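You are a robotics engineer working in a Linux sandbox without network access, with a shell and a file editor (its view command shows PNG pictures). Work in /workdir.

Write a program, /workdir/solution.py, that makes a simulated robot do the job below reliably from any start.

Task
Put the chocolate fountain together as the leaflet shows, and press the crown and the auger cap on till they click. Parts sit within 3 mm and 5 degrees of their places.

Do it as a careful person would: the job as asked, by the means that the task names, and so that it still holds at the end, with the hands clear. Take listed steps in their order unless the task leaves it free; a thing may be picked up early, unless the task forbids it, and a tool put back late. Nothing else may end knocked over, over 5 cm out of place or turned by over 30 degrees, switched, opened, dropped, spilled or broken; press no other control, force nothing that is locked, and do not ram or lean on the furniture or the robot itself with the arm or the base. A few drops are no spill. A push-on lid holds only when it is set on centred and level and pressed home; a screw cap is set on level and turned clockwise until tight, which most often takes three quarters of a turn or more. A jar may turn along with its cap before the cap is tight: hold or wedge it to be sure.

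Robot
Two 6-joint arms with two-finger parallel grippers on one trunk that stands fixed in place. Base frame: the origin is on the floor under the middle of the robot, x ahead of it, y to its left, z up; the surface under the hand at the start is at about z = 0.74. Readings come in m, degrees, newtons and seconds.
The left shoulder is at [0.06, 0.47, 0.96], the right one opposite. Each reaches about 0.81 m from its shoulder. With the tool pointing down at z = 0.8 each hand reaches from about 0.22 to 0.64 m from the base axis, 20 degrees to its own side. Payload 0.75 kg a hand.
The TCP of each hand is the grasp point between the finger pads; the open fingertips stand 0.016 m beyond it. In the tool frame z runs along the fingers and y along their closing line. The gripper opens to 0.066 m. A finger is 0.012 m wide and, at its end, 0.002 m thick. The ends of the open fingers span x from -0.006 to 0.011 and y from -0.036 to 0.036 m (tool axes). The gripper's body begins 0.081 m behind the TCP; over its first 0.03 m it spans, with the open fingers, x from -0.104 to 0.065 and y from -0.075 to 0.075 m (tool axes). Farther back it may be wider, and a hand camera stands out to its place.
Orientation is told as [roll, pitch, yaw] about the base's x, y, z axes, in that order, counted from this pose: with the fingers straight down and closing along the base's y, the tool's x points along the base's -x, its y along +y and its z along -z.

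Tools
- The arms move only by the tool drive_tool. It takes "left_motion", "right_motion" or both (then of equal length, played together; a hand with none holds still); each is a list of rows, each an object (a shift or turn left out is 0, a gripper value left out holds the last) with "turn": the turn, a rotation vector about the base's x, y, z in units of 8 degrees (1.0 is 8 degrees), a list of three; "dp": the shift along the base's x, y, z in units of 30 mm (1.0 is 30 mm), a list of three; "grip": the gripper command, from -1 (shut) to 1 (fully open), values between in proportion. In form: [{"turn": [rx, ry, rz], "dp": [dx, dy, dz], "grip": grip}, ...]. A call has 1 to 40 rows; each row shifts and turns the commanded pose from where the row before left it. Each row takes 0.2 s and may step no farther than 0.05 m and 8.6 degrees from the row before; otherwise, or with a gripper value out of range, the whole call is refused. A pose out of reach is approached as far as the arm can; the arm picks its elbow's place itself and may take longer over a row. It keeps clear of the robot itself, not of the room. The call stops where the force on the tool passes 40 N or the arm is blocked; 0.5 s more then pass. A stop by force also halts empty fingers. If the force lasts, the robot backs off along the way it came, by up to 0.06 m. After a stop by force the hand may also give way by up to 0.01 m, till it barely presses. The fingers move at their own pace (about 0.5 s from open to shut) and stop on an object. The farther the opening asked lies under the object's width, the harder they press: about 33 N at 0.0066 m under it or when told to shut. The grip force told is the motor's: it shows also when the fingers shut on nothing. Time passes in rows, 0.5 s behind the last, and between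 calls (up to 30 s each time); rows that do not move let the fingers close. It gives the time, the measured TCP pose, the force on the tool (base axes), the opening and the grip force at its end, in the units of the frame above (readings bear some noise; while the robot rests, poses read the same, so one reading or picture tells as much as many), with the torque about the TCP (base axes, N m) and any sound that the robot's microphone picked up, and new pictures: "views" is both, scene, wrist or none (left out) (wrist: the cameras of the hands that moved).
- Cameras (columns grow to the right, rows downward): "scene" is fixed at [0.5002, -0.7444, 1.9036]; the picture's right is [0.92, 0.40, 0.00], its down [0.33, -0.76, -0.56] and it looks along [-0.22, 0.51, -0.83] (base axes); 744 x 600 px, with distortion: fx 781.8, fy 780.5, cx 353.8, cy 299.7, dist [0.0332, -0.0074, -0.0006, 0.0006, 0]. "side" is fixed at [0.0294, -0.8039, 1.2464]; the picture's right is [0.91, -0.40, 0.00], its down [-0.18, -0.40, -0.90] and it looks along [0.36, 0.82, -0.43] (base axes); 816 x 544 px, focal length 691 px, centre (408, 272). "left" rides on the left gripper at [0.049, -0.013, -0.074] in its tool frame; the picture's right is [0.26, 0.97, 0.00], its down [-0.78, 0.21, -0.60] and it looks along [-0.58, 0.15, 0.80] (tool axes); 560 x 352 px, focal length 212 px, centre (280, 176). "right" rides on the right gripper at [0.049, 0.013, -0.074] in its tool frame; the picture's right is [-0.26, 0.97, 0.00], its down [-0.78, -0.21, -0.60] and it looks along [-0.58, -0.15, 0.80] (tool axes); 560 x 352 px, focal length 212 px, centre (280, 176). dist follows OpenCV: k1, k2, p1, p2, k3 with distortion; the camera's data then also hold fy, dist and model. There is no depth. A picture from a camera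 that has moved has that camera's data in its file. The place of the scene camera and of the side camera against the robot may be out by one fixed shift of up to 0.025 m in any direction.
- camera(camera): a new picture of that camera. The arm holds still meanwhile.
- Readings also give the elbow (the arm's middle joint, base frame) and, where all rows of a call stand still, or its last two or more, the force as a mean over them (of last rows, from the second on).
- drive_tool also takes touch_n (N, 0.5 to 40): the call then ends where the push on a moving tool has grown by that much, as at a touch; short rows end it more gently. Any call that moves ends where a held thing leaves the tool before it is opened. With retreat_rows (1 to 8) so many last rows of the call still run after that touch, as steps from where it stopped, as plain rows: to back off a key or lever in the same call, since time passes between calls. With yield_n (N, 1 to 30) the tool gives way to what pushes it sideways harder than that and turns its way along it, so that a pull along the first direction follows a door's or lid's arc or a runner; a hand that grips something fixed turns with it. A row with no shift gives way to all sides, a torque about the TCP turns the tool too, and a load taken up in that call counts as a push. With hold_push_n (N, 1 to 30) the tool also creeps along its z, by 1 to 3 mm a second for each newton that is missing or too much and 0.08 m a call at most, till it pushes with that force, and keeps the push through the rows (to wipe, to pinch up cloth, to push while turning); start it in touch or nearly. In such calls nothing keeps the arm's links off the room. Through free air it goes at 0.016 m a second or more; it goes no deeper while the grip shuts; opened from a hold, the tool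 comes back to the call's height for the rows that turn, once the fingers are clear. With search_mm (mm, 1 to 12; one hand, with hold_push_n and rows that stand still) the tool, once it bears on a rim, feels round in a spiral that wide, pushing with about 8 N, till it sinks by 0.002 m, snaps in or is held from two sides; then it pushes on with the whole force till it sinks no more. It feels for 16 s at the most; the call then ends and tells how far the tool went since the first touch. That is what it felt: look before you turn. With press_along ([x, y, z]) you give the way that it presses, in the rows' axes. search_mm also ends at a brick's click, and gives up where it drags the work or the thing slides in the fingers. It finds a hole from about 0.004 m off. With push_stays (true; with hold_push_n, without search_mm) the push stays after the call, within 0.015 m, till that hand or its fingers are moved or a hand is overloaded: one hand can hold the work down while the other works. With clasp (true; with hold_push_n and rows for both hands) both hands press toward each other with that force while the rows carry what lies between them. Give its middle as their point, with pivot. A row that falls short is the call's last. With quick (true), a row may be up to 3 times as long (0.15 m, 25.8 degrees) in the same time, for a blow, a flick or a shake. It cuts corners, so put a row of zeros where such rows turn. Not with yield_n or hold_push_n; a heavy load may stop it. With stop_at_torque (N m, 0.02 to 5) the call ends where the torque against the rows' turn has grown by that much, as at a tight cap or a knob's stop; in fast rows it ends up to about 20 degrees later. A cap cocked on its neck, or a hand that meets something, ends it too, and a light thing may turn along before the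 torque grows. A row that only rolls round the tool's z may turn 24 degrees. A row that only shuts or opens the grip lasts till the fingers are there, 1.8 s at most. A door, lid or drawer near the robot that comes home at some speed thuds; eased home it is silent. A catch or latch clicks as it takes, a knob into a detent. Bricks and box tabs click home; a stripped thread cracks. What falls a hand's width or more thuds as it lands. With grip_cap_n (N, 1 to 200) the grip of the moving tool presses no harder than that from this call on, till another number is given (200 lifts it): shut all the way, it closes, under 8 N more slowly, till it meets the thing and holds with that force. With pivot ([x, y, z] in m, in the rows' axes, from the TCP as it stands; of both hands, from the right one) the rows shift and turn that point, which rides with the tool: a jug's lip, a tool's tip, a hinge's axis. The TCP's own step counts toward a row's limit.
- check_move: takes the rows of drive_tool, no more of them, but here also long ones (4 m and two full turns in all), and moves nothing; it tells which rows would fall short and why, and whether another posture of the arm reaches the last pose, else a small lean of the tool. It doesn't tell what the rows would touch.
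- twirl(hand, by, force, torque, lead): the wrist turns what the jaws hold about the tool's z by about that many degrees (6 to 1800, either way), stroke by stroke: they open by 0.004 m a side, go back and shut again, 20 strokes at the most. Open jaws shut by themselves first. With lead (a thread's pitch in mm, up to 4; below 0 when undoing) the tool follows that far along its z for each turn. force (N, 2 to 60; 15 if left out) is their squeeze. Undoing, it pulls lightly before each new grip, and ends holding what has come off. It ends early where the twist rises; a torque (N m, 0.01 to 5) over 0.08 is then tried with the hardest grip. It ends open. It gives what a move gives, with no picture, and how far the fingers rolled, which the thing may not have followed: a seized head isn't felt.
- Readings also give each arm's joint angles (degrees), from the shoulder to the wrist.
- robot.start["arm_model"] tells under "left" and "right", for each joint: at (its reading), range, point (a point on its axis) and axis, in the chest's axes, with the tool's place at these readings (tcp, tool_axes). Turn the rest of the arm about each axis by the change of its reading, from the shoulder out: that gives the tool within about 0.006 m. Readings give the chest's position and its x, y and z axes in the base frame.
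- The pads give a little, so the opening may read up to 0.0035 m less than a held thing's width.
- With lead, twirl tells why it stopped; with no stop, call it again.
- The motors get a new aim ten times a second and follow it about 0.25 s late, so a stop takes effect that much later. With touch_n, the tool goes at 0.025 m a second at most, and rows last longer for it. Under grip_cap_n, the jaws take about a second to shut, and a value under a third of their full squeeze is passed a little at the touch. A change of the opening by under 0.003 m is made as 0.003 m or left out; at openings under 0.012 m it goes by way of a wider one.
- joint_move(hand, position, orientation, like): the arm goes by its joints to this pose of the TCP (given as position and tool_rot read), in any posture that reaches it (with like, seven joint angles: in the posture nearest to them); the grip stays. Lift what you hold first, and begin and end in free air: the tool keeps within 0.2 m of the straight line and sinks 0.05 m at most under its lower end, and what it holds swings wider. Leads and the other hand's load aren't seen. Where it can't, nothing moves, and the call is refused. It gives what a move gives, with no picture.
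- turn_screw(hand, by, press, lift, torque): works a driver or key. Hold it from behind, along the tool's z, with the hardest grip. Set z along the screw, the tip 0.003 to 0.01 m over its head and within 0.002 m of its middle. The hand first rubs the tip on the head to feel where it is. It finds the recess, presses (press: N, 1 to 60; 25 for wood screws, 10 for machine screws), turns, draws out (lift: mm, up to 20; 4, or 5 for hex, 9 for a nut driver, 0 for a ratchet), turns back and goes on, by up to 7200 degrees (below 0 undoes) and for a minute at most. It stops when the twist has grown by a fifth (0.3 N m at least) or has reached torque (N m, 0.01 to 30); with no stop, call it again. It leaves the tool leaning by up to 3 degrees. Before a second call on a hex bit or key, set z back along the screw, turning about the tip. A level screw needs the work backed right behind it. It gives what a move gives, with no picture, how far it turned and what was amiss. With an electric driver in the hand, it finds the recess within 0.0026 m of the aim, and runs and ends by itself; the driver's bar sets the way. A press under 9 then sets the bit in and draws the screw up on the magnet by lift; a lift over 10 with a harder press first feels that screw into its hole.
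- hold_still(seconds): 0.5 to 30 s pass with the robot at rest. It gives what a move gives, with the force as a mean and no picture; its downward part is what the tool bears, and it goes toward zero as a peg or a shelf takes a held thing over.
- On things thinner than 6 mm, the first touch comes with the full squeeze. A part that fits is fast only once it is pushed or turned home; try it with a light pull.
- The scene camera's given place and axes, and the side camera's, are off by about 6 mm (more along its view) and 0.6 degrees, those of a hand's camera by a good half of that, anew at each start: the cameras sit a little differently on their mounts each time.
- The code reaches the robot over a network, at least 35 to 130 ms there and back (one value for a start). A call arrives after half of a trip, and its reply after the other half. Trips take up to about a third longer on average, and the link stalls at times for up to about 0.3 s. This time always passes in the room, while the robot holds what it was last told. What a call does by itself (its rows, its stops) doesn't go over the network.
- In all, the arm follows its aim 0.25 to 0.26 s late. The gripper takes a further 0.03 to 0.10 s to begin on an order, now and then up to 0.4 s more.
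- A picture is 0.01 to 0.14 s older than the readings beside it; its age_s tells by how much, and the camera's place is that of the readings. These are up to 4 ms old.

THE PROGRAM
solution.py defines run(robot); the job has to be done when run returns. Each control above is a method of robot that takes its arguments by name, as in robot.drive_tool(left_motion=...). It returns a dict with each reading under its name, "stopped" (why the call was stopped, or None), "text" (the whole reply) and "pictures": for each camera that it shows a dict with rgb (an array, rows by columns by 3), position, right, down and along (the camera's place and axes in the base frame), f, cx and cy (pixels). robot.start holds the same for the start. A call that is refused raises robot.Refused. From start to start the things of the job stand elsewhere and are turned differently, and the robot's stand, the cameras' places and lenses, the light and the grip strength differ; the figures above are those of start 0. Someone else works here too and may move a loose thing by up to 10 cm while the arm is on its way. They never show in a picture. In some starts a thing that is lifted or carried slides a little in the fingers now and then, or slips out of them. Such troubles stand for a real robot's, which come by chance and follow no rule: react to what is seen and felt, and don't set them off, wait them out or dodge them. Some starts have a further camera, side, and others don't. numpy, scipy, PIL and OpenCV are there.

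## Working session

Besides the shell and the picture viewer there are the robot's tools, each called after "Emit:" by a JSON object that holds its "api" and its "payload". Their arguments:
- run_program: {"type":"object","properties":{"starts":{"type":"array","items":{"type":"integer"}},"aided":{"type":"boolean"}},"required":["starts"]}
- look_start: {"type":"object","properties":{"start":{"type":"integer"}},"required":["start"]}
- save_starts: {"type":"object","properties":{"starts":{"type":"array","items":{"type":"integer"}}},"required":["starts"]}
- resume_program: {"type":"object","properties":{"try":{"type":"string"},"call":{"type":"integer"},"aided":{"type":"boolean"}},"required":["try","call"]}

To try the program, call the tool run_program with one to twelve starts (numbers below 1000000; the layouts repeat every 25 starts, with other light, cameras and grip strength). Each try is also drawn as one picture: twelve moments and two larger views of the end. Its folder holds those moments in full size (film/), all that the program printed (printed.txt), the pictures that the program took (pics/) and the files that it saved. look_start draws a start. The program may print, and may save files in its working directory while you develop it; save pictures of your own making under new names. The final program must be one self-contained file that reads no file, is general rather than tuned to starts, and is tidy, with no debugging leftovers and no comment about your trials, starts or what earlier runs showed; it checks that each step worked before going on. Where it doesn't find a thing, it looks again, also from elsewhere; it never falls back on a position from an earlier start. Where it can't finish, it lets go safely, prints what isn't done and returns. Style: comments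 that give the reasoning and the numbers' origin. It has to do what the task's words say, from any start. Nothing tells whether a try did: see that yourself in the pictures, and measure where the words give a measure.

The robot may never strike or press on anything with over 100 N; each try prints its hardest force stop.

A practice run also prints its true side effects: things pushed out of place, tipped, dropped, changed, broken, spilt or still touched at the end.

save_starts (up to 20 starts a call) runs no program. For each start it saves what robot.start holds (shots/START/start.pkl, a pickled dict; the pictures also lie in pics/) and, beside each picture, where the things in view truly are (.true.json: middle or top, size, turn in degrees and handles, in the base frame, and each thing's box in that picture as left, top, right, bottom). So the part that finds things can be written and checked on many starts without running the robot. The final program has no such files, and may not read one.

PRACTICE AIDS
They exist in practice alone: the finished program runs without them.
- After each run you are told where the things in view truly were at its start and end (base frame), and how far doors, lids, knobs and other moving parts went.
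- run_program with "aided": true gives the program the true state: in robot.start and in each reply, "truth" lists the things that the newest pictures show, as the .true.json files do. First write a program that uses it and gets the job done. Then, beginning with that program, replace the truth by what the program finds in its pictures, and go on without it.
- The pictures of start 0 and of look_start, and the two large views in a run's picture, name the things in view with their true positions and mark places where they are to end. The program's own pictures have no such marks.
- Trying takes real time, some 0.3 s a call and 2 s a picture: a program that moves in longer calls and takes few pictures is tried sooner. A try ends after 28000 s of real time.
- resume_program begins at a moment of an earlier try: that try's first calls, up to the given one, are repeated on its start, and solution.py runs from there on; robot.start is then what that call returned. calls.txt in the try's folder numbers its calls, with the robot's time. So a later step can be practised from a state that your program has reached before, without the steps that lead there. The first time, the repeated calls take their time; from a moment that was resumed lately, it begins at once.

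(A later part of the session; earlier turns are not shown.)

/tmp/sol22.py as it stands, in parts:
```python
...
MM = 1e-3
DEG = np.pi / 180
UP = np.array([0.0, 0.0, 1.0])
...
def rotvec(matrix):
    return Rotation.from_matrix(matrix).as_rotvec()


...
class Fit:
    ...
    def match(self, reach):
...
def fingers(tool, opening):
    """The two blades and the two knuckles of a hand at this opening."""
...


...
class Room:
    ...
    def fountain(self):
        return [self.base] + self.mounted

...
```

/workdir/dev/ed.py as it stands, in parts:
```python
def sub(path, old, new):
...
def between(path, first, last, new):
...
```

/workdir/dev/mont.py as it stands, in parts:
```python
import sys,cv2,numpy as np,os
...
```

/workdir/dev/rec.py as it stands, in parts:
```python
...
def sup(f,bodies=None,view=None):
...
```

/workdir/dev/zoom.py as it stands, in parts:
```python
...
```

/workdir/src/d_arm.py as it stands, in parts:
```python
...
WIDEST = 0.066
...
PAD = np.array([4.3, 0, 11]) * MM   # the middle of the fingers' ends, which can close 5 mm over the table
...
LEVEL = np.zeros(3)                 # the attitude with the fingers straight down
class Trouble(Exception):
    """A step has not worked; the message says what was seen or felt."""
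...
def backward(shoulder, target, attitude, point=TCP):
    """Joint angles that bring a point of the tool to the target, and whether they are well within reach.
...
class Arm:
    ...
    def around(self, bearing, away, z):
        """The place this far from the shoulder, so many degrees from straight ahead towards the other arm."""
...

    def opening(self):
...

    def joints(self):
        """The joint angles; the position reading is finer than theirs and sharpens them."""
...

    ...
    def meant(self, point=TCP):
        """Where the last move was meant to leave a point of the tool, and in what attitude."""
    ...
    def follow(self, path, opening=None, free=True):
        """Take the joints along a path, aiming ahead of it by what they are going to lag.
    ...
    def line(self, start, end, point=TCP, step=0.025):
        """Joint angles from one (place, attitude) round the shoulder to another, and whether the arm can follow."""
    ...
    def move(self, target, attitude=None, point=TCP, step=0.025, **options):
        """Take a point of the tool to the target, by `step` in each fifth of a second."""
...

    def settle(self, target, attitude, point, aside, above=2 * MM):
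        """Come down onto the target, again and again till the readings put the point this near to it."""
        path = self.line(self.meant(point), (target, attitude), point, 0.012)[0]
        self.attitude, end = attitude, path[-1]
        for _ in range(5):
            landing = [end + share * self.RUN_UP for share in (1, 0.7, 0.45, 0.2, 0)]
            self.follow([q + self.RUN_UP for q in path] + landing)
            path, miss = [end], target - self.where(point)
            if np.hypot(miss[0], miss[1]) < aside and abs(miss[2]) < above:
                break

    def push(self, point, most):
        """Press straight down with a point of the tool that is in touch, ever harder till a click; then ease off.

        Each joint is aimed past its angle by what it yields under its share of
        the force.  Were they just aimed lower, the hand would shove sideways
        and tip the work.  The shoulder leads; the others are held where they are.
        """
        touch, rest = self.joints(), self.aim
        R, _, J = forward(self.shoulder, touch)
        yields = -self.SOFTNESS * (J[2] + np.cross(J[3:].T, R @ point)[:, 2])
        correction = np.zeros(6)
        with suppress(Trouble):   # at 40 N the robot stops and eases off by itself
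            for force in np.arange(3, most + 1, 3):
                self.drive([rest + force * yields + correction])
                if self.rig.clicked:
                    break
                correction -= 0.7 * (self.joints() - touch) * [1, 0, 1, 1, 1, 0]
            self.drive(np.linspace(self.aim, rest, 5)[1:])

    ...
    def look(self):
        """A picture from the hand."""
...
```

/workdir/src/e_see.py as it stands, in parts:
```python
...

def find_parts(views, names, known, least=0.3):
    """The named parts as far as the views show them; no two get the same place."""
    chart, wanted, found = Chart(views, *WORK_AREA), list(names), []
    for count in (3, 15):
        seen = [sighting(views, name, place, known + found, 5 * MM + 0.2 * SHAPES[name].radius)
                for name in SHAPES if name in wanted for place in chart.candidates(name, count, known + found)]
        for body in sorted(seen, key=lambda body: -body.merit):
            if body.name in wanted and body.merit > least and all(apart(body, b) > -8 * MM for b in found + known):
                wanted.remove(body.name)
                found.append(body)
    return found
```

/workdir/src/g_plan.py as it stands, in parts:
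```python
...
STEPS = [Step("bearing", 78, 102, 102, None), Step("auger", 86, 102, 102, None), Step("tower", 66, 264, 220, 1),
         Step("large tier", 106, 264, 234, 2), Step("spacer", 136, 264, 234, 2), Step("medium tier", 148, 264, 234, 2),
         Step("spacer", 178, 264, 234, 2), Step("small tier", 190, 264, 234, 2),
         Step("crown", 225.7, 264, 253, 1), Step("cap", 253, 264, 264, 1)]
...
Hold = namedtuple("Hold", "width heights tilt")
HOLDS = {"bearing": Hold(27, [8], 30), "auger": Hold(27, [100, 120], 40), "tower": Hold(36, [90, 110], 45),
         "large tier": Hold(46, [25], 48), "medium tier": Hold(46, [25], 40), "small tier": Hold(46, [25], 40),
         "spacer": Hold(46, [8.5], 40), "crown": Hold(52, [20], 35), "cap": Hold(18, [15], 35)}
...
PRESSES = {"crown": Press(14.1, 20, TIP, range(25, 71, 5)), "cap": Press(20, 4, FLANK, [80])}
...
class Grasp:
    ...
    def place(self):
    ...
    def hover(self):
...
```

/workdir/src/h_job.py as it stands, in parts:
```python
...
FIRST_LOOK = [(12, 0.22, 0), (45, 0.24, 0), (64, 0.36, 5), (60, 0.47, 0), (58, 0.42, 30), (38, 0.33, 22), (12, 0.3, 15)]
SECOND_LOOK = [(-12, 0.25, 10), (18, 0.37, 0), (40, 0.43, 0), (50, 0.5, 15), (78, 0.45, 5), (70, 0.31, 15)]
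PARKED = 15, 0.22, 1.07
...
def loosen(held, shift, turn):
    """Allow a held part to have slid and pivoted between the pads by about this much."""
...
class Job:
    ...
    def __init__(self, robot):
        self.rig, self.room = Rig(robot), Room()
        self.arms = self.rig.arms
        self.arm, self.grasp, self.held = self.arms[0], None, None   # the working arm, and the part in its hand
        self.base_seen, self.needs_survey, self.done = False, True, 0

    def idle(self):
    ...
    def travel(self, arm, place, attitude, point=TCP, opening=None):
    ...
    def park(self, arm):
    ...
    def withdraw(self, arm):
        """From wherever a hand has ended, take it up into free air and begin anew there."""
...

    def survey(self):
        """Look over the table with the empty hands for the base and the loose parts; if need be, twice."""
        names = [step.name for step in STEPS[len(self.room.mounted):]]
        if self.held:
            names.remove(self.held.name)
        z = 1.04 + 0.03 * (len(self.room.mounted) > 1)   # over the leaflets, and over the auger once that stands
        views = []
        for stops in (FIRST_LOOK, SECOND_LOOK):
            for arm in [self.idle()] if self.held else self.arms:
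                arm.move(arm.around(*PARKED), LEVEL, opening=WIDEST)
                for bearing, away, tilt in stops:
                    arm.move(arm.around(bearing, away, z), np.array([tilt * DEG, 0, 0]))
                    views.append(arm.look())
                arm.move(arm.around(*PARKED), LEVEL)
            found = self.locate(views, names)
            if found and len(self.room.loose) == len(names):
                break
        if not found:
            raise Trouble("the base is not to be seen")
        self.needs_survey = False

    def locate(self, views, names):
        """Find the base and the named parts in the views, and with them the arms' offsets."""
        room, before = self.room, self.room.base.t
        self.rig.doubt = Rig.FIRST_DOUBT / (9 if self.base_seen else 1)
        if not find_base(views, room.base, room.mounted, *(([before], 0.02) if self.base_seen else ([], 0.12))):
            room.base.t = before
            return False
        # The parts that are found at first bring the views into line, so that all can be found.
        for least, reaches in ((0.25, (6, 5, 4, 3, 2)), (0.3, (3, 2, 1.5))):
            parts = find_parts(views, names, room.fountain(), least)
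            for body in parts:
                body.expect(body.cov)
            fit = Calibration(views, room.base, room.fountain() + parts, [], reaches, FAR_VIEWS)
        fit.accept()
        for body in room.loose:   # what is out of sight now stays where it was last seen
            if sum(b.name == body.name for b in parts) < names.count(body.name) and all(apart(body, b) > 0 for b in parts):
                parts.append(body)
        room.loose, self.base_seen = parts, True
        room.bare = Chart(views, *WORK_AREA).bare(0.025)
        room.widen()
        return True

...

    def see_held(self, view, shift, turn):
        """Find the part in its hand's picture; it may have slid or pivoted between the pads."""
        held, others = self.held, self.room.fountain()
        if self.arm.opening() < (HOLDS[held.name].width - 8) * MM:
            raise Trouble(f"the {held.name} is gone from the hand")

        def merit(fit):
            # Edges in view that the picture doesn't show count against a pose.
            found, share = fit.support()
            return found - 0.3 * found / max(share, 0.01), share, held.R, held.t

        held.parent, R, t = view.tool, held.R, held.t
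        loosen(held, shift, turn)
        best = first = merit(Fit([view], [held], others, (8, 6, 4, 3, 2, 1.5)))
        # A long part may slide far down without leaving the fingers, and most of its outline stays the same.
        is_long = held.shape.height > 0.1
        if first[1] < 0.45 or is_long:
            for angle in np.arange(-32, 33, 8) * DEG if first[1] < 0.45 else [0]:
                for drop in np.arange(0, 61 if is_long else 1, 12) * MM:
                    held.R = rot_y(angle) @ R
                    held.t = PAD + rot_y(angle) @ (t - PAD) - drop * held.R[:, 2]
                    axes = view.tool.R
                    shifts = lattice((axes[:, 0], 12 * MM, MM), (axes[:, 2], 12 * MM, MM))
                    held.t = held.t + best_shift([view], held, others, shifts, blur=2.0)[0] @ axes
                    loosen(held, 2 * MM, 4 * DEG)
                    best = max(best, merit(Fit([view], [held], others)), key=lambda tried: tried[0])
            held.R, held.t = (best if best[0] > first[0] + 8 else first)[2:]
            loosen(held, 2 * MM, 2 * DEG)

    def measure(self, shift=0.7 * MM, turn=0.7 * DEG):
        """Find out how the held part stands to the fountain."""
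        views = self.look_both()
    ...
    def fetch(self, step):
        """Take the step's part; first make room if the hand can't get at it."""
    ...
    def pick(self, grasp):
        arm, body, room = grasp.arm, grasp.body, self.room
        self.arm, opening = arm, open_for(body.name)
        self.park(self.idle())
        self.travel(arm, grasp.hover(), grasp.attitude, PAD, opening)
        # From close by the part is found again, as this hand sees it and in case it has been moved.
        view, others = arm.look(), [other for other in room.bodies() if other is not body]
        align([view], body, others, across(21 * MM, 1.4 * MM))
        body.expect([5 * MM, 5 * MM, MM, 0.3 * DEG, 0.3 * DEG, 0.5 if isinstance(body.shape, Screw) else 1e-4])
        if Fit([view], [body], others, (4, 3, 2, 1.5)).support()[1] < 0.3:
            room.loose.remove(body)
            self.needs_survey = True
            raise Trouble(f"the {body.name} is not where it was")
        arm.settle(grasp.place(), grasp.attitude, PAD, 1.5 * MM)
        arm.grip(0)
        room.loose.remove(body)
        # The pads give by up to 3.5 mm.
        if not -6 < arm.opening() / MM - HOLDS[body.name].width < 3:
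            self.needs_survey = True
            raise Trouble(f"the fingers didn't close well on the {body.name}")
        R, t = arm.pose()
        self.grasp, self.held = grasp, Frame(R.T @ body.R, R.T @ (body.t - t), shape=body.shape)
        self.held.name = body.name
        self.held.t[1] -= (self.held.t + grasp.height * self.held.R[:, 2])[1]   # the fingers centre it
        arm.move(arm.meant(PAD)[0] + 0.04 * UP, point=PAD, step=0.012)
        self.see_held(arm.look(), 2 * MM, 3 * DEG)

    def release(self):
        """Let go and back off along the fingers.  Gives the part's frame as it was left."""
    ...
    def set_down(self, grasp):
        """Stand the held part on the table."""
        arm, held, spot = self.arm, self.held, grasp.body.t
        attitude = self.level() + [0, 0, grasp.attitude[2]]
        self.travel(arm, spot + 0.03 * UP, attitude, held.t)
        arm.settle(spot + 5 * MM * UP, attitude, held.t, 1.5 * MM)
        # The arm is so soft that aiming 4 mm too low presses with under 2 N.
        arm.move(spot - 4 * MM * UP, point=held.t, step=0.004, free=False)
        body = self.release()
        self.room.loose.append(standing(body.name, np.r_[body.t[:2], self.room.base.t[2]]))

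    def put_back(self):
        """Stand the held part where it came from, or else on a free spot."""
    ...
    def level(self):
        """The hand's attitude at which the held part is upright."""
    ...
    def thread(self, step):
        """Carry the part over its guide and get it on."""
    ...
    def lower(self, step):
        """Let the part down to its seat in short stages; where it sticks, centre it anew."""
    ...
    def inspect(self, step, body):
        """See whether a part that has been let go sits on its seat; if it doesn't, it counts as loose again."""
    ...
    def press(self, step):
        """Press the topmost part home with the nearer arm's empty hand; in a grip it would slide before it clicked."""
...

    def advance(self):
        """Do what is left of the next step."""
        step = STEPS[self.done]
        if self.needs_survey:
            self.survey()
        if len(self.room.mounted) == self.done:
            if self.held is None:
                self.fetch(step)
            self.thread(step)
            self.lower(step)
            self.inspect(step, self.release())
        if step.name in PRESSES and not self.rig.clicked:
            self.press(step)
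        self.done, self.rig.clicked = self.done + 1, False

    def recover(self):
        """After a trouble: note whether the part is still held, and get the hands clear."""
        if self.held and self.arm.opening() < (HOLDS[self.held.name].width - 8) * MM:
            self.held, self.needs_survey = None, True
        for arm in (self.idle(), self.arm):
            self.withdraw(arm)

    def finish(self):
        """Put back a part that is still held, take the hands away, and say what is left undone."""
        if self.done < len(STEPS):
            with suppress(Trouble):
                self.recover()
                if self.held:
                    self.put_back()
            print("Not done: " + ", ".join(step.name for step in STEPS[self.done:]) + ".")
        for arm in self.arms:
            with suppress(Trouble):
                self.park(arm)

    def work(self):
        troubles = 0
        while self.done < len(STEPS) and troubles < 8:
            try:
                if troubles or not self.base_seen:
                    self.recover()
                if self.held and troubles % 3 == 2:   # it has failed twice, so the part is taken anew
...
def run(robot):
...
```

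```bash
cd /workdir; cat dev/rec.py dev/build.sh dev/n.sh dev/stat.py dev/surv2.py dev/ed.py dev/pic.py dev/tr.py; ls /tmp/surv_* | wc -l
```

```text
# ---- development only ----
import pickle as _pk, time as _time, traceback as _tb, os as _os, sys as _sys
RESUME = None
_G = globals()
def _ids():
    d = {'shape:' + k: v for k, v in SHAPES.items()}
    d.update({'finger:%d%d' % (s, i): FINGER_BLOCKS[s][i] for s in (-1, 1) for i in (0, 1)})
    d.update({'class:' + k: v for k, v in _G.items() if isinstance(v, type) and v.__module__ == Frame.__module__})
    return d
def save_state(job, path):
    ids = {id(v): k for k, v in _ids().items()}; ids[id(job.rig.robot)] = 'robot'
    class P(_pk.Pickler):
        def persistent_id(s, o): return ids.get(id(o)) or ('none' if isinstance(o, (View, Fit)) else None)
        def reducer_override(s, o):
            if id(type(o)) in ids: return (object.__new__, (type(o),), o.__dict__) if hasattr(o, '__dict__') and not isinstance(o, tuple) else (type(o), tuple(o))
            return NotImplemented
    pics = job.rig.reading.pop('pictures', None)
    with open(path, 'wb') as f: P(f).dump(job)
    job.rig.reading['pictures'] = pics
def load_state(path, robot):
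    ids = _ids(); ids['robot'] = robot; ids['none'] = None
    class U(_pk.Unpickler):
        def persistent_load(s, k): return ids[k]
    with open(path, 'rb') as f: return U(f).load()
def checkpoint(job):
    r = job.rig.robot
    if isinstance(r, Rec):
        n = len(r.log) - 1 + r.first; save_state(job, 'state_%d.pkl' % n)
class Rec:
    def __init__(s, robot):
        s.r = robot; s.start = robot.start; s.Refused = robot.Refused; s.log = [('start', {}, s.pack(robot.start))]; s.first = 0
    def pack(s, r):
        r = dict(r)
        if r.get('pictures'): r['pictures'] = {k: dict(p, rgb=cv2.imencode('.png', np.asarray(p['rgb']))[1]) for k, p in r['pictures'].items()}
        return r
    def __getattr__(s, n):
        def f(**k):
            r = getattr(s.r, n)(**k); s.log.append((n, k, s.pack(r))); return r
        return f
    def save(s): _pk.dump(s.log, open('log.pkl', 'wb'))
_main = run
def run(robot):
    r = Rec(robot)
    try:
        if RESUME:
            r.first = RESUME[1]; load_state('/workdir/runs/%s/state_%d.pkl' % RESUME, r).work()
        else: _main(r)
    except (Exception, SystemExit): _tb.print_exc()
    finally: r.save()

# ---- notes ----
_NAME={'fountain base':'base','auger bearing':'bearing','fountain auger':'auger','fountain tower':'tower','tier spacer':'spacer','fountain crown':'crown','auger cap':'cap'}
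_notes=[None]; _last={}
def note(*a,end='\n'):
    if _notes[0] is None: _notes[0]=open(_os.environ.get('NOTES','notes.txt'),'w')
    print(*a,file=_notes[0],flush=True,end=end)
def mm(v): return np.round(np.asarray(v)*1e3,1).tolist()
def lean(R): return np.round(R[:2,2]/DEG,1).tolist()
def sup(f,bodies=None,view=None):
    M=[m for m in f.matches if m['body'] in (bodies or f.bodies) and view in (None,m['view'])]
    n=sum(len(m['rest']) for m in M); return '%.2f/%d'%(sum((m['clear']*np.exp(-(m['rest']/.8)**2)).sum() for m in M)/max(n,1),n)
def _true(job,name): return [t for t in job.rig.reading.get('truth',[]) if _NAME.get(t['name'],t['name'])==name]
def _rel(job,name,near):
    T=_true(job,name); B=_true(job,'base')
    if B: _last['base']=B[0]['centre']
    if not T or 'base' not in _last: return ''
    t=min(T,key=lambda t:np.linalg.norm(np.subtract(t['centre'],near)))
    return 'true %s tilt %s'%(mm(np.subtract(t['centre'],_last['base'])+[0,0,.051-SHAPES[name].height/2]),t.get('tilt'))
def _wrap(cls,name,before=None,after=None):
    f=getattr(cls,name)
    def g(s,*a,**k):
        c=before(s,*a,**k) if before else None
        r=f(s,*a,**k)
        if after: after(s,c,r,*a,**k)
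        return r
    setattr(cls,name,g)
def _calls(job): r=job.rig.robot; return len(r.log)-1+r.first if isinstance(r,Rec) else r.i+r.first
_wrap(Fit,'__init__',None,lambda s,c,r,*a,**k:_last.__setitem__('fit',s))
_wrap(Job,'advance',lambda s:(checkpoint(s),note('== [call %d] t=%.0f'%(_calls(s),s.rig.reading['time_s']),STEPS[s.done].name)))
_wrap(Job,'press',lambda s,step:(checkpoint(s),note('-- press [call %d]'%_calls(s))))
_wrap(Job,'recover',lambda s:(note('-- recover [call %d]'%_calls(s))))
_wrap(Job,'locate',None,lambda s,c,r,views,names:note('  locate',r,len(views),'views',sup(_last['fit']),'base',mm(s.room.base.t),[(b.name[:3],round(float(getattr(b,'merit',0)),2)) for b in s.room.loose],'offsets',np.round([a.offset/DEG for a in s.arms],1).tolist()))
_wrap(Job,'pick',lambda s,g:(note('  pick',g.body.name,g.arm.name,mm(g.height),np.degrees(g.attitude).round().tolist(),'room',mm(g.clearance),'at',mm(g.body.t)),_last.__setitem__('pick',(g.body,g.body.t))))
_wrap(Job,'set_down',lambda s,g:note('  set down at',mm(g.body.t)))
def _settle_before(s,target,att,point,within,*a,**k):
    p=_last.pop('pick',None)
    if p: note('  hover moved',mm(p[0].t-p[1]),sup(_last['fit']))
    return len(s.rig.robot.log) if isinstance(s.rig.robot,Rec) else 0
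_wrap(Arm,'settle',_settle_before,lambda s,c,r,target,att,point,*a,**k:note('    settle z %.0f x%d'%((target[2]-TABLE)*1e3,len(s.rig.robot.log)-c if c else 0),mm(s.where(point)-target)))
def _move_after(s,c,r,target,attitude=None,point=TCP,step=0,**k):
    if k.get('free') is False: note('    down z %.0f'%((target[2]-TABLE)*1e3),mm(s.where(point)-target),'F',s.rig.reading[s.name+'_force'])
_wrap(Arm,'move',None,_move_after)
_wrap(Job,'see_held',lambda s,*a:(s.held.R,s.held.t),lambda s,c,r,view,*a:note('  in hand',mm(s.held.t-c[1]),'turn',np.round(rotvec(s.held.R@c[0].T)/DEG,1).tolist(),sup(_last['fit']),'w',mm(s.arm.opening())))
def _obs_after(s,c,f,views,more=()):
    txt=''
    for b in more:
        R,t=b.world(); txt+=' %s %s %s '%(mm(t-s.room.base.t),lean(R),_rel(s,b.name,t+b.shape.middle))+' '.join(sup(f,[b],v) for v in views)
    note('  see',txt,'| fountain',*[sup(f,s.room.fountain(),v) for v in views],'inn',*[mm(v.tool.offset()[:3]) for v in views])
_wrap(Job,'observe',None,_obs_after)
_wrap(Job,'inspect',lambda s,*a:note('  released'))
def _push_before(s,point,most): _last['push']=(s.where(point),s.joints(),point,np.array(s.rig.reading[s.name+'_force']))
_wrap(Arm,'push',_push_before,lambda s,*a:_last.pop('push',None))
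def _drive_after(s,c,r,*a,**k):
    if 'push' in _last:
        p,q,point,F=_last['push']; o=unit((p-s.shoulder)*[1,1,0]); B=np.c_[o,np.cross(UP,o),UP]
        note('    push',mm((s.where(point)-p)@B),'dq',np.round((s.joints()-q)/DEG,1).tolist(),'F',np.round(np.array(s.rig.reading[s.name+'_force'])@B).tolist(),s.rig.clicked)
_wrap(Arm,'drive',None,_drive_after)
def _call_after(s,c,r,tool,**k):
    if r.get('stopped') or r.get('heard'): note('  !!',tool,r.get('stopped'),r.get('heard'))
_wrap(Rig,'call',None,_call_after)
_ti=Trouble.__init__
def _trouble(s,m): _ti(s,m); _last.pop('push',None); _last.pop('pick',None); note('  TROUBLE',m,sup(_last['fit']) if 'fit' in _last else '')
Trouble.__init__=_trouble
_route=Room.route
def _r(s,*a,**k):
    r=_route(s,*a,**k)
    if r[1]<.015: note('    tight route',mm(r[1]))
    return r
Room.route=_r


for _n in ('dip','hook'): _wrap(Job,_n,None,lambda s,c,r,step,*a:note('  DIP',step.name,s.arm.name,np.round(a,1).tolist(),'%.1f'%(s.foot()-step.mouth)))
#!/bin/sh
# build.sh [experiment [run call]]: development build with a recorder
cd /workdir; cat src/[a-y]_*.py ${1:+dev/$1.py} dev/rec.py > solution.py
[ -n "$2" ] && echo "RESUME = ('$2', $3)" >> solution.py
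python -m py_compile solution.py
#!/bin/sh
# n.sh run [from-pattern]: compact notes
grep -v "in hand" /workdir/runs/$1/notes.txt | sed -e 's/| fountain.*//' -e 's/stopped in row.*limit/FORCE/' -e 's/(the readings.*//' | cut -c1-150 | sed -n "/${2:-.}/,\$p"
import sys,glob,re,collections
dirs=sorted(d for a in sys.argv[1:] for d in glob.glob(f'/workdir/runs/{a}*'))
ring=collections.defaultdict(lambda:[0,0])
for d in dirs:
    out=[];cur=None;L=open(d+'/notes.txt').read().split('\n');tr=[]
    for l in L:
        if l.startswith('== '):
            nm=re.sub(r'.*t=\d+ ','',l)
            if not cur or cur[0]!=nm: cur=[nm,0,0,'']; out.append(cur)
        if 'DIP' in l:
            cur[1]+=1; cur[3]=re.search(r' (left|right) ',l).group(1)[0]
            m=re.search(r'\) (\([\d., ]+\)) (-?[\d.]+)',l)
            if m: k=(m.group(1)); ring[k][0]+=float(m.group(2))<-2.5; ring[k][1]+=1
        if 'TROUBLE' in l: cur and cur.__setitem__(2,cur[2]+1)
    snaps=[re.search(r'F \[.*, (-?[\d.]+)\]',L[i+1]) for i,l in enumerate(L) if 'snap' in l]
    print(d.split('/')[-1],' '.join(f'{c[0][:3]}{c[3]}:{c[1]}'+'!'*c[2] for c in out),'snaps',[s and s.group(1) for s in snaps])
print({k:tuple(v) for k,v in sorted(ring.items())})
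import sys,os,time,types
exec(open('/workdir/dev/play.py').read())
def load(run_):
    o=pickle.load(open(f'/tmp/surv_{run_}.pkl','rb'))
    j=Job.__new__(Job); j.rig=Rig.__new__(Rig); j.room=Room(); j.base_seen=False; arms={}
    for n in SIDE:
        a=arms[n]=Arm.__new__(Arm); a.rig=j.rig; a.name=n; a.shoulder=SHOULDER*[1,-SIDE[n],1]; a.offset=np.zeros(6); a.mount=o['mounts'][n]
    j.arms=j.rig.arms=list(arms.values()); views=[]
    for p,(n,R,t,read,op) in zip(o['pics'],o['views']):
        tool=Frame(R,t); v=View(dict(p,rgb=cv2.imdecode(p['rgb'],1)),Frame(*arms[n].mount,parent=tool)); v.arm,v.tool,v.fingers,v.read=arms[n],tool,fingers(tool,op),read; views.append(v)
    return j,views,o['truth']
def report(run_):
    FITS.clear(); j,views,T=load(run_); t0=time.time(); ok=j.locate(views,[s.name for s in STEPS]); out=[]
    shift=j.room.base.t[:2]-[c for n,c in T if n=='base'][0][:2]
    for b in sorted(j.room.loose,key=lambda b:b.name):
        e=min([np.linalg.norm(b.t[:2]-shift-c[:2]) for n,c in T if n==b.name]+[1])
        out.append('%s %.2f'%(b.name[:3],b.merit)+('(%.0f!)'%(e*1e3) if e>.012 else ''))
    print(run_,len(j.room.loose),*out,'%.0fs'%(time.time()-t0),flush=True)
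if __name__=='__main__':
    for r in sys.argv[1:]: report(r)
def sub(path, old, new):
    path='/workdir/src/'+path if '/' not in path else path
    s=open(path).read(); assert s.count(old)==1,(path,old,s.count(old)); open(path,'w').write(s.replace(old,new))
def between(path, first, last, new):
    path='/workdir/src/'+path if '/' not in path else path
    s=open(path).read(); assert s.count(first)==1,(first,s.count(first)); a=s.index(first); b=s.index(last,a+1) if last else len(s); open(path,'w').write(s[:a]+new+s[b:])
"""pic.py run call call ...: montage of the pictures at these calls, with truth"""
import sys; sys.path.insert(0,'/workdir/dev')
import pickle,glob,cv2,numpy as np
from mont import mont
d='/workdir/runs/'+sys.argv[1]; L=pickle.load(open(d+'/log.pkl','rb'))
first=min([int(f.split('_')[-1][:-4]) for f in glob.glob(d+'/state_*.pkl')]) if 'RESUME = (' in open(d+'/solution.py').read() else 0
ims=[];names=[]
a=sys.argv[2:]
calls=[c for x in a for c in (range(int(x.split('-')[0]),int(x.split('-')[1])+1) if '-' in x else [int(x)])]
for c in calls:
    for k,p in (L[c-first][2].get('pictures') or {}).items():
        ims.append(cv2.imdecode(p['rgb'],1)[:,:,::-1].copy()); names.append(f'{c} {k}')
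mont(ims,3 if len(ims)>4 else 2,'/workdir/pics/m.png',1,names)
"""tr.py run a b part-substring arm: truth trace"""
import sys,pickle,glob
d='/workdir/runs/'+sys.argv[1]; L=pickle.load(open(d+'/log.pkl','rb')); arm=sys.argv[5] if len(sys.argv)>5 else 'left'
first=min([int(f.split('_')[-1][:-4]) for f in glob.glob(d+'/state_*.pkl')]) if 'RESUME = (' in open(d+'/solution.py').read() else 0
for i in range(int(sys.argv[2]),int(sys.argv[3])+1):
    n,k,r=L[i-first]
    print(i,n[:5],k.get('camera') or k.get('hand') or [(a[:1],len(b)) for a,b in k.items()],r.get(arm+'_position'),r.get(arm+'_tool_rot'),r.get(arm+'_grip_width'),r.get(arm+'_force'),[(t['centre'],t.get('tilt')) for t in r.get('truth',[]) if any(p in t['name'] for p in sys.argv[4].split(','))],(r.get('stopped') or '')[:70],r.get('heard') or '')
28
```

```bash
cd /workdir; ls runs | tail -30; python - <<'E'
import glob,re,collections
sh=collections.defaultdict(list)
for d in sorted(glob.glob('runs/02[245]*')):
    try: L=open(d+'/notes.txt').read().split('\n')
    except: continue
    name=None;first=False
    for l in L:
        m=re.match(r'  pick (.*) (left|right) ',l)
        if m: name=m.group(1);first=True
        m=re.search(r'in hand .* ([\d.]+)/(\d+) w',l)
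        if m and first: sh[name].append(float(m.group(1)));first=False
for k,v in sh.items(): print(k,sorted(v)[:12],len(v))
E
```

```text
021_start1
022_start0
022_start2
022_start3
022_start8
023_start8
024_start1
024_start10
024_start11
024_start12
024_start13
024_start14
024_start15
024_start4
024_start5
024_start6
024_start7
024_start9
025_start16
025_start17
025_start18
025_start19
025_start20
025_start21
025_start22
025_start23
025_start24
025_start25
025_start5
025_start9
auger [0.21, 0.35, 0.35, 0.38, 0.41, 0.42, 0.45, 0.49, 0.49, 0.5, 0.53, 0.54] 29
bearing [0.25, 0.67, 0.69, 0.72, 0.73, 0.73, 0.73, 0.74, 0.75, 0.76, 0.76, 0.76] 28
tower [0.22, 0.3, 0.33, 0.36, 0.38, 0.4, 0.42, 0.42, 0.45, 0.47, 0.5, 0.53] 32
large tier [0.59, 0.59, 0.59, 0.59, 0.6, 0.6, 0.6, 0.61, 0.62, 0.62, 0.62, 0.62] 23
spacer [0.21, 0.39, 0.55, 0.58, 0.58, 0.6, 0.61, 0.61, 0.62, 0.62, 0.63, 0.63] 50
medium tier [0.57, 0.59, 0.61, 0.62, 0.63, 0.63, 0.63, 0.64, 0.64, 0.64, 0.64, 0.64] 22
small tier [0.61, 0.63, 0.65, 0.65, 0.65, 0.68, 0.68, 0.69, 0.7, 0.7, 0.71, 0.72] 21
crown [0.76, 0.78, 0.78, 0.79, 0.79, 0.81, 0.82, 0.83, 0.83, 0.84, 0.84, 0.84] 21
cap [0.78, 0.82, 0.83, 0.83, 0.84, 0.85, 0.85, 0.85, 0.85, 0.85, 0.86, 0.86] 22
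```

```bash
cd /workdir; grep -A16 -- "-- press" runs/025*21*/notes.txt | grep -E "push|press|!!" | tail -30
```

```text
-- press [call 415]
    push [-0.4, -0.0, -0.1] dq [0.1, -0.2, 0.4, -0.4, -0.3, 0.5] F [9.0, -0.0, 15.0] False
    push [-0.6, 0.1, -0.2] dq [0.0, -0.2, 0.4, 0.0, -0.3, 0.3] F [-3.0, 0.0, 13.0] False
    push [-1.8, 0.5, -0.4] dq [0.0, -0.2, 0.4, 0.0, 0.2, 0.3] F [-6.0, 0.0, 15.0] False
    push [-1.4, 0.5, -0.4] dq [0.0, 0.1, -0.3, 0.1, 0.8, 0.1] F [-12.0, 1.0, 17.0] False
    push [0.4, 0.0, -1.1] dq [-0.0, 0.1, -0.0, 0.1, -0.1, 0.1] F [1.0, -1.0, 22.0] False
  !! drive_tool None snap
    push [0.7, -0.1, -1.5] dq [-0.1, 0.1, 0.1, 0.2, -0.3, -0.1] F [1.0, 0.0, 29.0] True
    push [-0.5, -0.1, -1.0] dq [0.0, -0.1, 0.3, -0.1, -0.2, 0.0] F [2.0, -1.0, 9.0] True
-- press [call 466]
    push [0.7, 0.5, -0.4] dq [-0.0, 0.2, 0.0, -0.6, -0.7, 0.6] F [-2.0, 1.0, 9.0] False
    push [0.6, -1.5, -1.9] dq [-0.1, 0.3, -0.0, 0.3, -0.4, 0.3] F [-1.0, -1.0, 13.0] False
    push [0.3, -0.2, -2.1] dq [-0.2, 0.2, -0.0, -1.3, -0.1, 1.3] F [-3.0, 1.0, 17.0] False
    push [0.7, -1.4, -1.9] dq [-0.1, 0.3, -0.1, 0.1, -0.0, 0.7] F [-2.0, -1.0, 22.0] False
    push [0.7, -1.3, -1.9] dq [0.0, 0.3, -0.1, 1.2, -0.0, -0.4] F [1.0, -1.0, 25.0] False
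    push [0.3, 0.5, -1.9] dq [-0.0, 0.2, -0.1, -0.4, 0.1, 0.4] F [-3.0, -0.0, 29.0] False
    push [0.4, 0.6, -1.9] dq [-0.0, 0.2, -0.1, -0.7, 0.2, 0.7] F [-7.0, 0.0, 33.0] False
    push [0.8, -0.8, -1.9] dq [-0.0, 0.3, -0.2, 0.4, 0.2, 0.0] F [-5.0, -0.0, 36.0] False
  !! drive_tool stopped in row 1 (left hand): the force on the tool passed its limit at 40 N (the readings are from after the stop); the commanded pose is now the measured one None
```

```bash
cd /workdir; python - <<'E'
import glob,re,collections
sh=collections.defaultdict(list)
for d in sorted(glob.glob('runs/02[24]*')):
    try: L=open(d+'/notes.txt').read().split('\n')
    except: continue
    name=None
    for l in L:
        m=re.match(r'  pick (.*) (left|right) ',l)
        if m: name=m.group(1)
        if 'released' in l: name=None
        m=re.search(r'  see .* ([\d.]+)/(\d+) ([\d.]+)/(\d+) \| fountain ([\d.]+)/(\d+) ([\d.]+)/(\d+)',l)
        if m and name: sh[name].append(float(m.group(1)))
for k,v in sh.items(): print(k,sorted(v)[:12],len(v))
E
grep -n "" runs/025_start9/printed.txt | head -20; cat dev/play.py
```

```text
bearing [0.52, 0.55, 0.6, 0.64, 0.66, 0.69, 0.7, 0.7, 0.71, 0.73, 0.74, 0.74] 34
auger [0.57, 0.57, 0.62, 0.62, 0.62, 0.64, 0.64, 0.65, 0.71, 0.71, 0.71, 0.72] 32
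tower [0.41, 0.61, 0.65, 0.65, 0.68, 0.69, 0.69, 0.69, 0.7, 0.72, 0.72, 0.74] 39
large tier [0.56, 0.6, 0.6, 0.61, 0.61, 0.62, 0.62, 0.63, 0.64, 0.64, 0.65, 0.65] 41
spacer [0.45, 0.46, 0.49, 0.51, 0.51, 0.51, 0.52, 0.52, 0.52, 0.53, 0.53, 0.54] 146
medium tier [0.62, 0.65, 0.65, 0.65, 0.66, 0.66, 0.67, 0.67, 0.67, 0.68, 0.68, 0.68] 34
small tier [0.63, 0.64, 0.65, 0.67, 0.67, 0.67, 0.69, 0.69, 0.69, 0.7, 0.7, 0.7] 31
crown [0.53, 0.57, 0.64, 0.65, 0.68, 0.69, 0.7, 0.71, 0.71, 0.72, 0.72, 0.73] 42
cap [0.79, 0.8, 0.8, 0.8, 0.8, 0.81, 0.81, 0.81, 0.81, 0.81, 0.81, 0.82] 43
1:Step 8: the left arm was stopped (stopped in row 6 (left hand): the force on the tool passed its limit at 40 N (the readings are from after the stop); the commanded pose is now the measured one).
2:Step 8: the left arm was stopped (stopped in row 6 (left hand): the force on the tool passed its limit at 40 N (the readings are from after the stop); the commanded pose is now the measured one).
"""offline replay of the present build against a logged try: play(run, call) -> job, with FITS collected"""
import sys,glob,pickle,json,os
sys.path.insert(0,'/workdir/dev')
os.environ.setdefault('NOTES','/tmp/notes.txt')
exec(compile(open(os.environ.get('SOL','/workdir/solution.py')).read(),'solution.py','exec'))
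from zoom import zoom
from mont import mont
np.set_printoptions(suppress=True,linewidth=200)
def bgr(v): return (v.rgb[:,:,::-1]*255).astype(np.uint8)
def overlay(fit,view,s=3,box=None,gamma=.8,bodies=None,pad=12):
    d=[];P=[]
    for m in fit.matches:
        if m['view'] is view and (bodies is None or m['body'] in bodies):
            ok=m['clear']*np.exp(-(m.get('rest',m['offset'])/.8)**2); px=m['pixels']
            d+=[(p,(0,255,0) if o>.5 else (0,255,255) if o>.15 else (0,0,255)) for p,o in zip(px,ok)]; P.append(px)
    if box is None:
        if not P: return bgr(view)
        P=np.vstack(P); box=np.r_[np.maximum(P.min(0)-pad,0),np.minimum(P.max(0)+pad,view.size)].astype(int)
    if s>20: s=min(8,s/max(box[2]-box[0],box[3]-box[1]))
    return zoom(bgr(view),*box,s,gamma,0,d)
def unpack(r):
    r=dict(r)
    if r.get('pictures'): r['pictures']={k:dict(p,rgb=cv2.imdecode(p['rgb'],1)) for k,p in r['pictures'].items()}
    return r
class Done(BaseException): pass
def rundir(name): return sorted(glob.glob(f'/workdir/runs/{name}*' if '_' not in name else f'/workdir/runs/{name}'))[-1]
def log(name): return pickle.load(open(rundir(name)+'/log.pkl','rb'))
class Tape:
    Refused=RuntimeError
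    def __init__(s,name,call=0,last=1e9):
        s.dir=rundir(name); s.L=log(name); first=min([int(f.split('_')[-1][:-4]) for f in glob.glob(s.dir+'/state_*.pkl')]+[1e9]) if 'RESUME = (' in open(s.dir+'/solution.py').read() else 0
        s.first=first; s.i=call-first; s.start=unpack(s.L[0][2]); s.last=last-first
    def __getattr__(s,n):
        def f(**k):
            if s.i+1>=len(s.L) or s.i>=s.last: raise Done
            if n!='camera':
                if s.L[s.i+1][0]=='camera': return {'stopped':None,'text':'',**{a:b for l in s.L[max(0,s.i-3):s.i+1] for a,b in l[2].items() if a!='pictures'}}
                s.i+=1; return unpack(s.L[s.i][2])
            r={}
            while True:
                s.i+=1
                if s.i>=len(s.L): raise Done
                r.update(s.L[s.i][2])
                if s.L[s.i][0]=='camera' and s.L[s.i][1]==k: return unpack(r)
        return f
FITS=[]; _init=Fit.__init__
def _hook(self,*a,**k):
    _init(self,*a,**k); FITS.append(self)
    if 'TAPE' in globals(): self.call=TAPE.i+TAPE.first
Fit.__init__=_hook
def play(name,call=0,last=1e9,prep=None):
    global TAPE; TAPE=t=Tape(name,call,last); job=None
    try:
        job=load_state(f'{t.dir}/state_{call}.pkl',t) if call else Job(t)
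        if prep: prep(job)
        job.work()
    except (Done,SystemExit): pass
    return job
def show(fits,cols=2,s=760,out='/workdir/pics/m.png',**k):
    mont([overlay(f,v,s,**k) for f in fits for v in f.views],cols,out,1,[f'{getattr(f,"call","")} {getattr(getattr(v,"arm",0),"name","")} {sup(f,None,v)}' for f in fits for v in f.views])
```

```bash
cd /workdir; cp -r src src_bak_025; PYTHONPATH=dev python - <<'E'
from ed import *
# 1. survey thresholds
sub('e_see.py','''def find_parts(views, names, known, least=0.3):
    """The named parts as far as the views show them; no two get the same place."""''','''def find_parts(views, names, known, least):
    """The named parts as far as the views show them with this merit; no two get the same place.

    The likeliest places are tried first, and there only a match beyond doubt is taken.
    """''')
sub('e_see.py','for count in (3, 15):','for count, needed in ((3, 0.55), (15, least)):')
sub('e_see.py','body.merit > least and','body.merit > needed and')
sub('h_job.py','''        for least, reaches in ((0.25, (6, 5, 4, 3, 2)), (0.3, (3, 2, 1.5))):''','''        # A true part then shows over half of its edges, a look-alike among the other things about a third.
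        for least, reaches in ((0.35, (6, 5, 4, 3, 2)), (0.42, (3, 2, 1.5))):''')
# 2. straight run-up
between('d_arm.py','    def settle(','            path, miss = [end]','''    def settle(self, target, attitude, point, aside, above=2 * MM, back=None):
        """Come down onto the target, again and again till the readings put the point this near to it.

        Where there is no room for the usual run-up, it begins straight `back` from the target.
        """
        path = self.line(self.meant(point), (target, attitude), point, 0.012)[0]
        self.attitude, end = attitude, path[-1]
        run_up = self.RUN_UP if back is None else backward(self.shoulder, target + back, attitude, point)[0] - end
        for _ in range(5):
            landing = [end + share * run_up for share in (1, 0.7, 0.45, 0.2, 0)]
            self.follow([q + run_up for q in path] + landing)
''')
# 6. push
sub('d_arm.py','''                correction -= 0.7 * (self.joints() - touch) * [1, 0, 1, 1, 1, 0]''','''                # Near a straight wrist the forearm's roll wanders without moving the point, and is left alone.
                correction -= 0.7 * (self.joints() - touch) * [1, 0, 1, np.sin(touch[4]) ** 2, 1, 0]''')
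# 7.
s=open('src/g_plan.py').read().replace('Hold(46, [25]','Hold(46, [26]'); open('src/g_plan.py','w').write(s)
# 3-5
between('h_job.py','    def survey(self)','    def locate(','''    def survey(self):
        """Look over the table with the empty hands for the base and the loose parts; if need be, twice."""
        names = [step.name for step in STEPS[len(self.room.mounted):]]
        z = 1.04 + 0.03 * (len(self.room.mounted) > 1)   # over the leaflets, and over the auger once that stands
        views = []
        for stops in (FIRST_LOOK, SECOND_LOOK):
            for arm in self.arms:
                arm.move(arm.around(*PARKED), LEVEL, opening=WIDEST)
                for bearing, away, tilt in stops:
                    arm.move(arm.around(bearing, away, z), np.array([tilt * DEG, 0, 0]))
                    views.append(arm.look())
                arm.move(arm.around(*PARKED), LEVEL)
            found = self.locate(views, names)
            if found and len(self.room.loose) == len(names):
                break
        if not found:
            raise Trouble("the base is not to be seen")

''')
s=open('src/h_job.py').read()
import re
s=re.sub(r'\n +self\.needs_survey = True(?=\n)','',s)
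open('src/h_job.py','w').write(s)
sub('h_job.py','self.base_seen, self.needs_survey, self.done = False, True, 0','self.base_seen, self.done = False, 0')
between('h_job.py','    def see_held(','        def merit(','''    def still_held(self):
        """Whether the opening says that the part is still between the fingers."""
        return self.arm.opening() > (HOLDS[self.held.name].width - 8) * MM

    def see_held(self, view, shift, turn):
        """Find the part in its hand's picture, for it may have slid or pivoted.  Gives the share of its edges seen."""
        held, others = self.held, self.room.fountain()
        if not self.still_held():
            raise Trouble(f"the {held.name} is gone from the hand")

''')
sub('h_job.py','''            loosen(held, 2 * MM, 2 * DEG)

''','''            loosen(held, 2 * MM, 2 * DEG)
        return best[1]

''')
sub('h_job.py','''        arm.settle(grasp.place(), grasp.attitude, PAD, 1.5 * MM)
''','''        arm.settle(grasp.place(), grasp.attitude, PAD, 2 * MM, back=(grasp.hover() - grasp.place()) / 3)
''')
sub('h_job.py','''        self.see_held(arm.look(), 2 * MM, 3 * DEG)

''','''        if self.see_held(arm.look(), 2 * MM, 3 * DEG) < 0.3:
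            arm.move(grasp.place(), point=PAD, step=0.008, free=False)
            self.release()
            raise Trouble(f"what the fingers took doesn't look like the {body.name}")

''')
between('h_job.py','        arm, held, spot = self.arm, self.held, grasp.body.t','        body = self.release()','''        arm, held, spot, yaw = self.arm, self.held, grasp.body.t, grasp.attitude * [0, 0, 1]
        self.travel(arm, spot + 0.03 * UP, self.level() + yaw, held.t)
        self.see_held(arm.look(), 2 * MM, 2 * DEG)
        arm.settle(spot + 5 * MM * UP, self.level() + yaw, held.t, 2 * MM, back=0.015 * UP)
        arm.move(spot - MM * UP, point=held.t, step=0.003, free=False)
''')
between('h_job.py','    def advance(self)','def run(','''    def advance(self):
        """Do what is left of the next step."""
        step = STEPS[self.done]
        if len(self.room.mounted) == self.done:
            self.fetch(step)
            self.thread(step)
            self.lower(step)
            self.inspect(step, self.release())
        if step.name in PRESSES and not self.rig.clicked:
            self.press(step)
        self.done, self.rig.clicked = self.done + 1, False

    def recover(self):
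        """Get the hands clear and empty."""
        if self.held and not self.still_held():
            self.held = None
        for arm in (self.idle(), self.arm):
            self.withdraw(arm)
        if self.held:
            self.put_back()

    def work(self):
        """Do the steps in turn.  After any trouble, begin the step anew with a look over the table."""
        troubles = 0
        while self.done < len(STEPS) and troubles < 8:
            try:
                if troubles or not self.base_seen:
                    self.recover()
                    self.survey()
                self.advance()
                troubles = 0
            except Trouble as trouble:
                print(f"Step {self.done + 1}: {trouble}.")
                troubles += 1
        if self.done < len(STEPS):
            with suppress(Trouble):
                self.recover()
            print("Not done: " + ", ".join(step.name for step in STEPS[self.done:]) + ".")
        for arm in self.arms:
            with suppress(Trouble):
                self.park(arm)


''')
sub('dev/rec.py',"np.round(rotvec(s.held.R@c[0].T)/DEG,1).tolist(),sup(_last['fit']),","np.round(rotvec(s.held.R@c[0].T)/DEG,1).tolist(),'%.2f'%r,")
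E
grep -n needs_survey src/*.py dev/rec.py; sh dev/build.sh; time (ls /tmp/surv_* | sed 's/.*surv_//;s/.pkl//' | xargs -P 2 -n 4 python dev/surv2.py)
```

```text
022_start0 10 aug 0.59 bea 0.60 cap 0.76 cro 0.74 lar 0.81 med 0.69 sma 0.73 spa 0.69 spa 0.59 tow 0.68 11s
024_start1 10 aug 0.51 bea 0.69 cap 0.66 cro 0.54 lar 0.61 med 0.61 sma 0.68 spa 0.59 spa 0.53 tow 0.66 19s
022_start2 10 aug 0.70 bea 0.86 cap 0.72 cro 0.69 lar 0.80 med 0.84 sma 0.86 spa 0.77 spa 0.73 tow 0.85 11s
024_start10 10 aug 0.67 bea 0.83 cap 0.83 cro 0.77 lar 0.84 med 0.81 sma 0.85 spa 0.77 spa 0.76 tow 0.79 11s
022_start3 10 aug 0.70 bea 0.82 cap 0.82 cro 0.71 lar 0.78 med 0.82 sma 0.85 spa 0.83 spa 0.76 tow 0.82 10s
024_start11 10 aug 0.57 bea 0.77 cap 0.72 cro 0.67 lar 0.72 med 0.78 sma 0.78 spa 0.72 spa 0.69 tow 0.80 11s
022_start8 10 aug 0.57 bea 0.79 cap 0.64 cro 0.74 lar 0.77 med 0.76 sma 0.76 spa 0.78 spa 0.65 tow 0.71 12s
024_start12 10 aug 0.62 bea 0.73 cap 0.73 cro 0.69 lar 0.70 med 0.72 sma 0.84 spa 0.70 spa 0.57 tow 0.78 11s
024_start13 10 aug 0.71 bea 0.82 cap 0.82 cro 0.73 lar 0.82 med 0.85 sma 0.85 spa 0.80 spa 0.75 tow 0.81 11s
024_start14 10 aug 0.64 bea 0.79 cap 0.68 cro 0.66 lar 0.73 med 0.77 sma 0.81 spa 0.80 spa 0.68 tow 0.75 11s
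024_start5 9 aug 0.61 bea 0.72 cap 0.72 cro 0.67 lar 0.78 med 0.72 sma 0.60 spa 0.76 tow 0.44 14s
024_start6 10 aug 0.67 bea 0.84 cap 0.81 cro 0.80 lar 0.87 med 0.85 sma 0.83 spa 0.79 spa 0.74 tow 0.83 11s
024_start15 10 aug 0.68 bea 0.82 cap 0.80 cro 0.79 lar 0.81 med 0.74 sma 0.83 spa 0.78 spa 0.75 tow 0.75 12s
024_start7 10 aug 0.59 bea 0.77 cap 0.74 cro 0.73 lar 0.82 med 0.83 sma 0.70 spa 0.70 spa 0.66 tow 0.71 13s
024_start4 10 aug 0.53 bea 0.76 cap 0.74 cro 0.63 lar 0.70 med 0.73 sma 0.79 spa 0.63 spa 0.59 tow 0.75 15s
024_start9 10 aug 0.68 bea 0.80 cap 0.81 cro 0.76 lar 0.80 med 0.78 sma 0.74 spa 0.75 spa 0.67 tow 0.81 13s
025_start16 10 aug 0.52 bea 0.74 cap 0.72 cro 0.74 lar 0.77 med 0.77 sma 0.76 spa 0.73 spa 0.56 tow 0.68 15s
025_start20 10 aug 0.67 bea 0.83 cap 0.82 cro 0.73 lar 0.81 med 0.72 sma 0.79 spa 0.76 spa 0.72 tow 0.80 14s
025_start17 10 aug 0.73 bea 0.83 cap 0.75 cro 0.73 lar 0.81 med 0.84 sma 0.81 spa 0.75 spa 0.74 tow 0.81 12s
025_start21 10 aug 0.53 bea 0.74 cap 0.74 cro 0.69 lar 0.72 med 0.78 sma 0.79 spa 0.70 spa 0.61 tow 0.68 17s
025_start18 10 aug 0.65 bea 0.76 cap 0.82 cro 0.76 lar 0.81 med 0.80 sma 0.77 spa 0.69 spa 0.54 tow 0.74 17s
025_start22 10 aug 0.70 bea 0.78 cap 0.62 cro 0.80 lar 0.81 med 0.75 sma 0.84 spa 0.85 spa 0.72 tow 0.75 14s
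025_start19 10 aug 0.70 bea 0.57 cap 0.76 cro 0.74 lar 0.80 med 0.78 sma 0.78 spa 0.73 spa 0.69 tow 0.83 16s
025_start23 10 aug 0.66 bea 0.80 cap 0.81 cro 0.81 lar 0.89 med 0.86 sma 0.81 spa 0.63 spa 0.60 tow 0.81 15s
025_start24 10 aug 0.62 bea 0.78 cap 0.78 cro 0.71 lar 0.71 med 0.73 sma 0.80 spa 0.78 spa 0.69 tow 0.77 11s
025_start25 10 aug 0.67 bea 0.66 cap 0.73 cro 0.71 lar 0.79 med 0.76 sma 0.78 spa 0.72 spa 0.71 tow 0.81 9s
025_start5 10 aug 0.63 bea 0.71 cap 0.73 cro 0.66 lar 0.80 med 0.70 sma 0.69 spa 0.76 spa 0.59 tow 0.59 11s
025_start9 10 aug 0.66 bea 0.70 cap 0.81 cro 0.79 lar 0.80 med 0.80 sma 0.59 spa 0.75 spa 0.67 tow 0.67 11s
real	3m18.097s
user	6m3.178s
sys	0m2.295s
```

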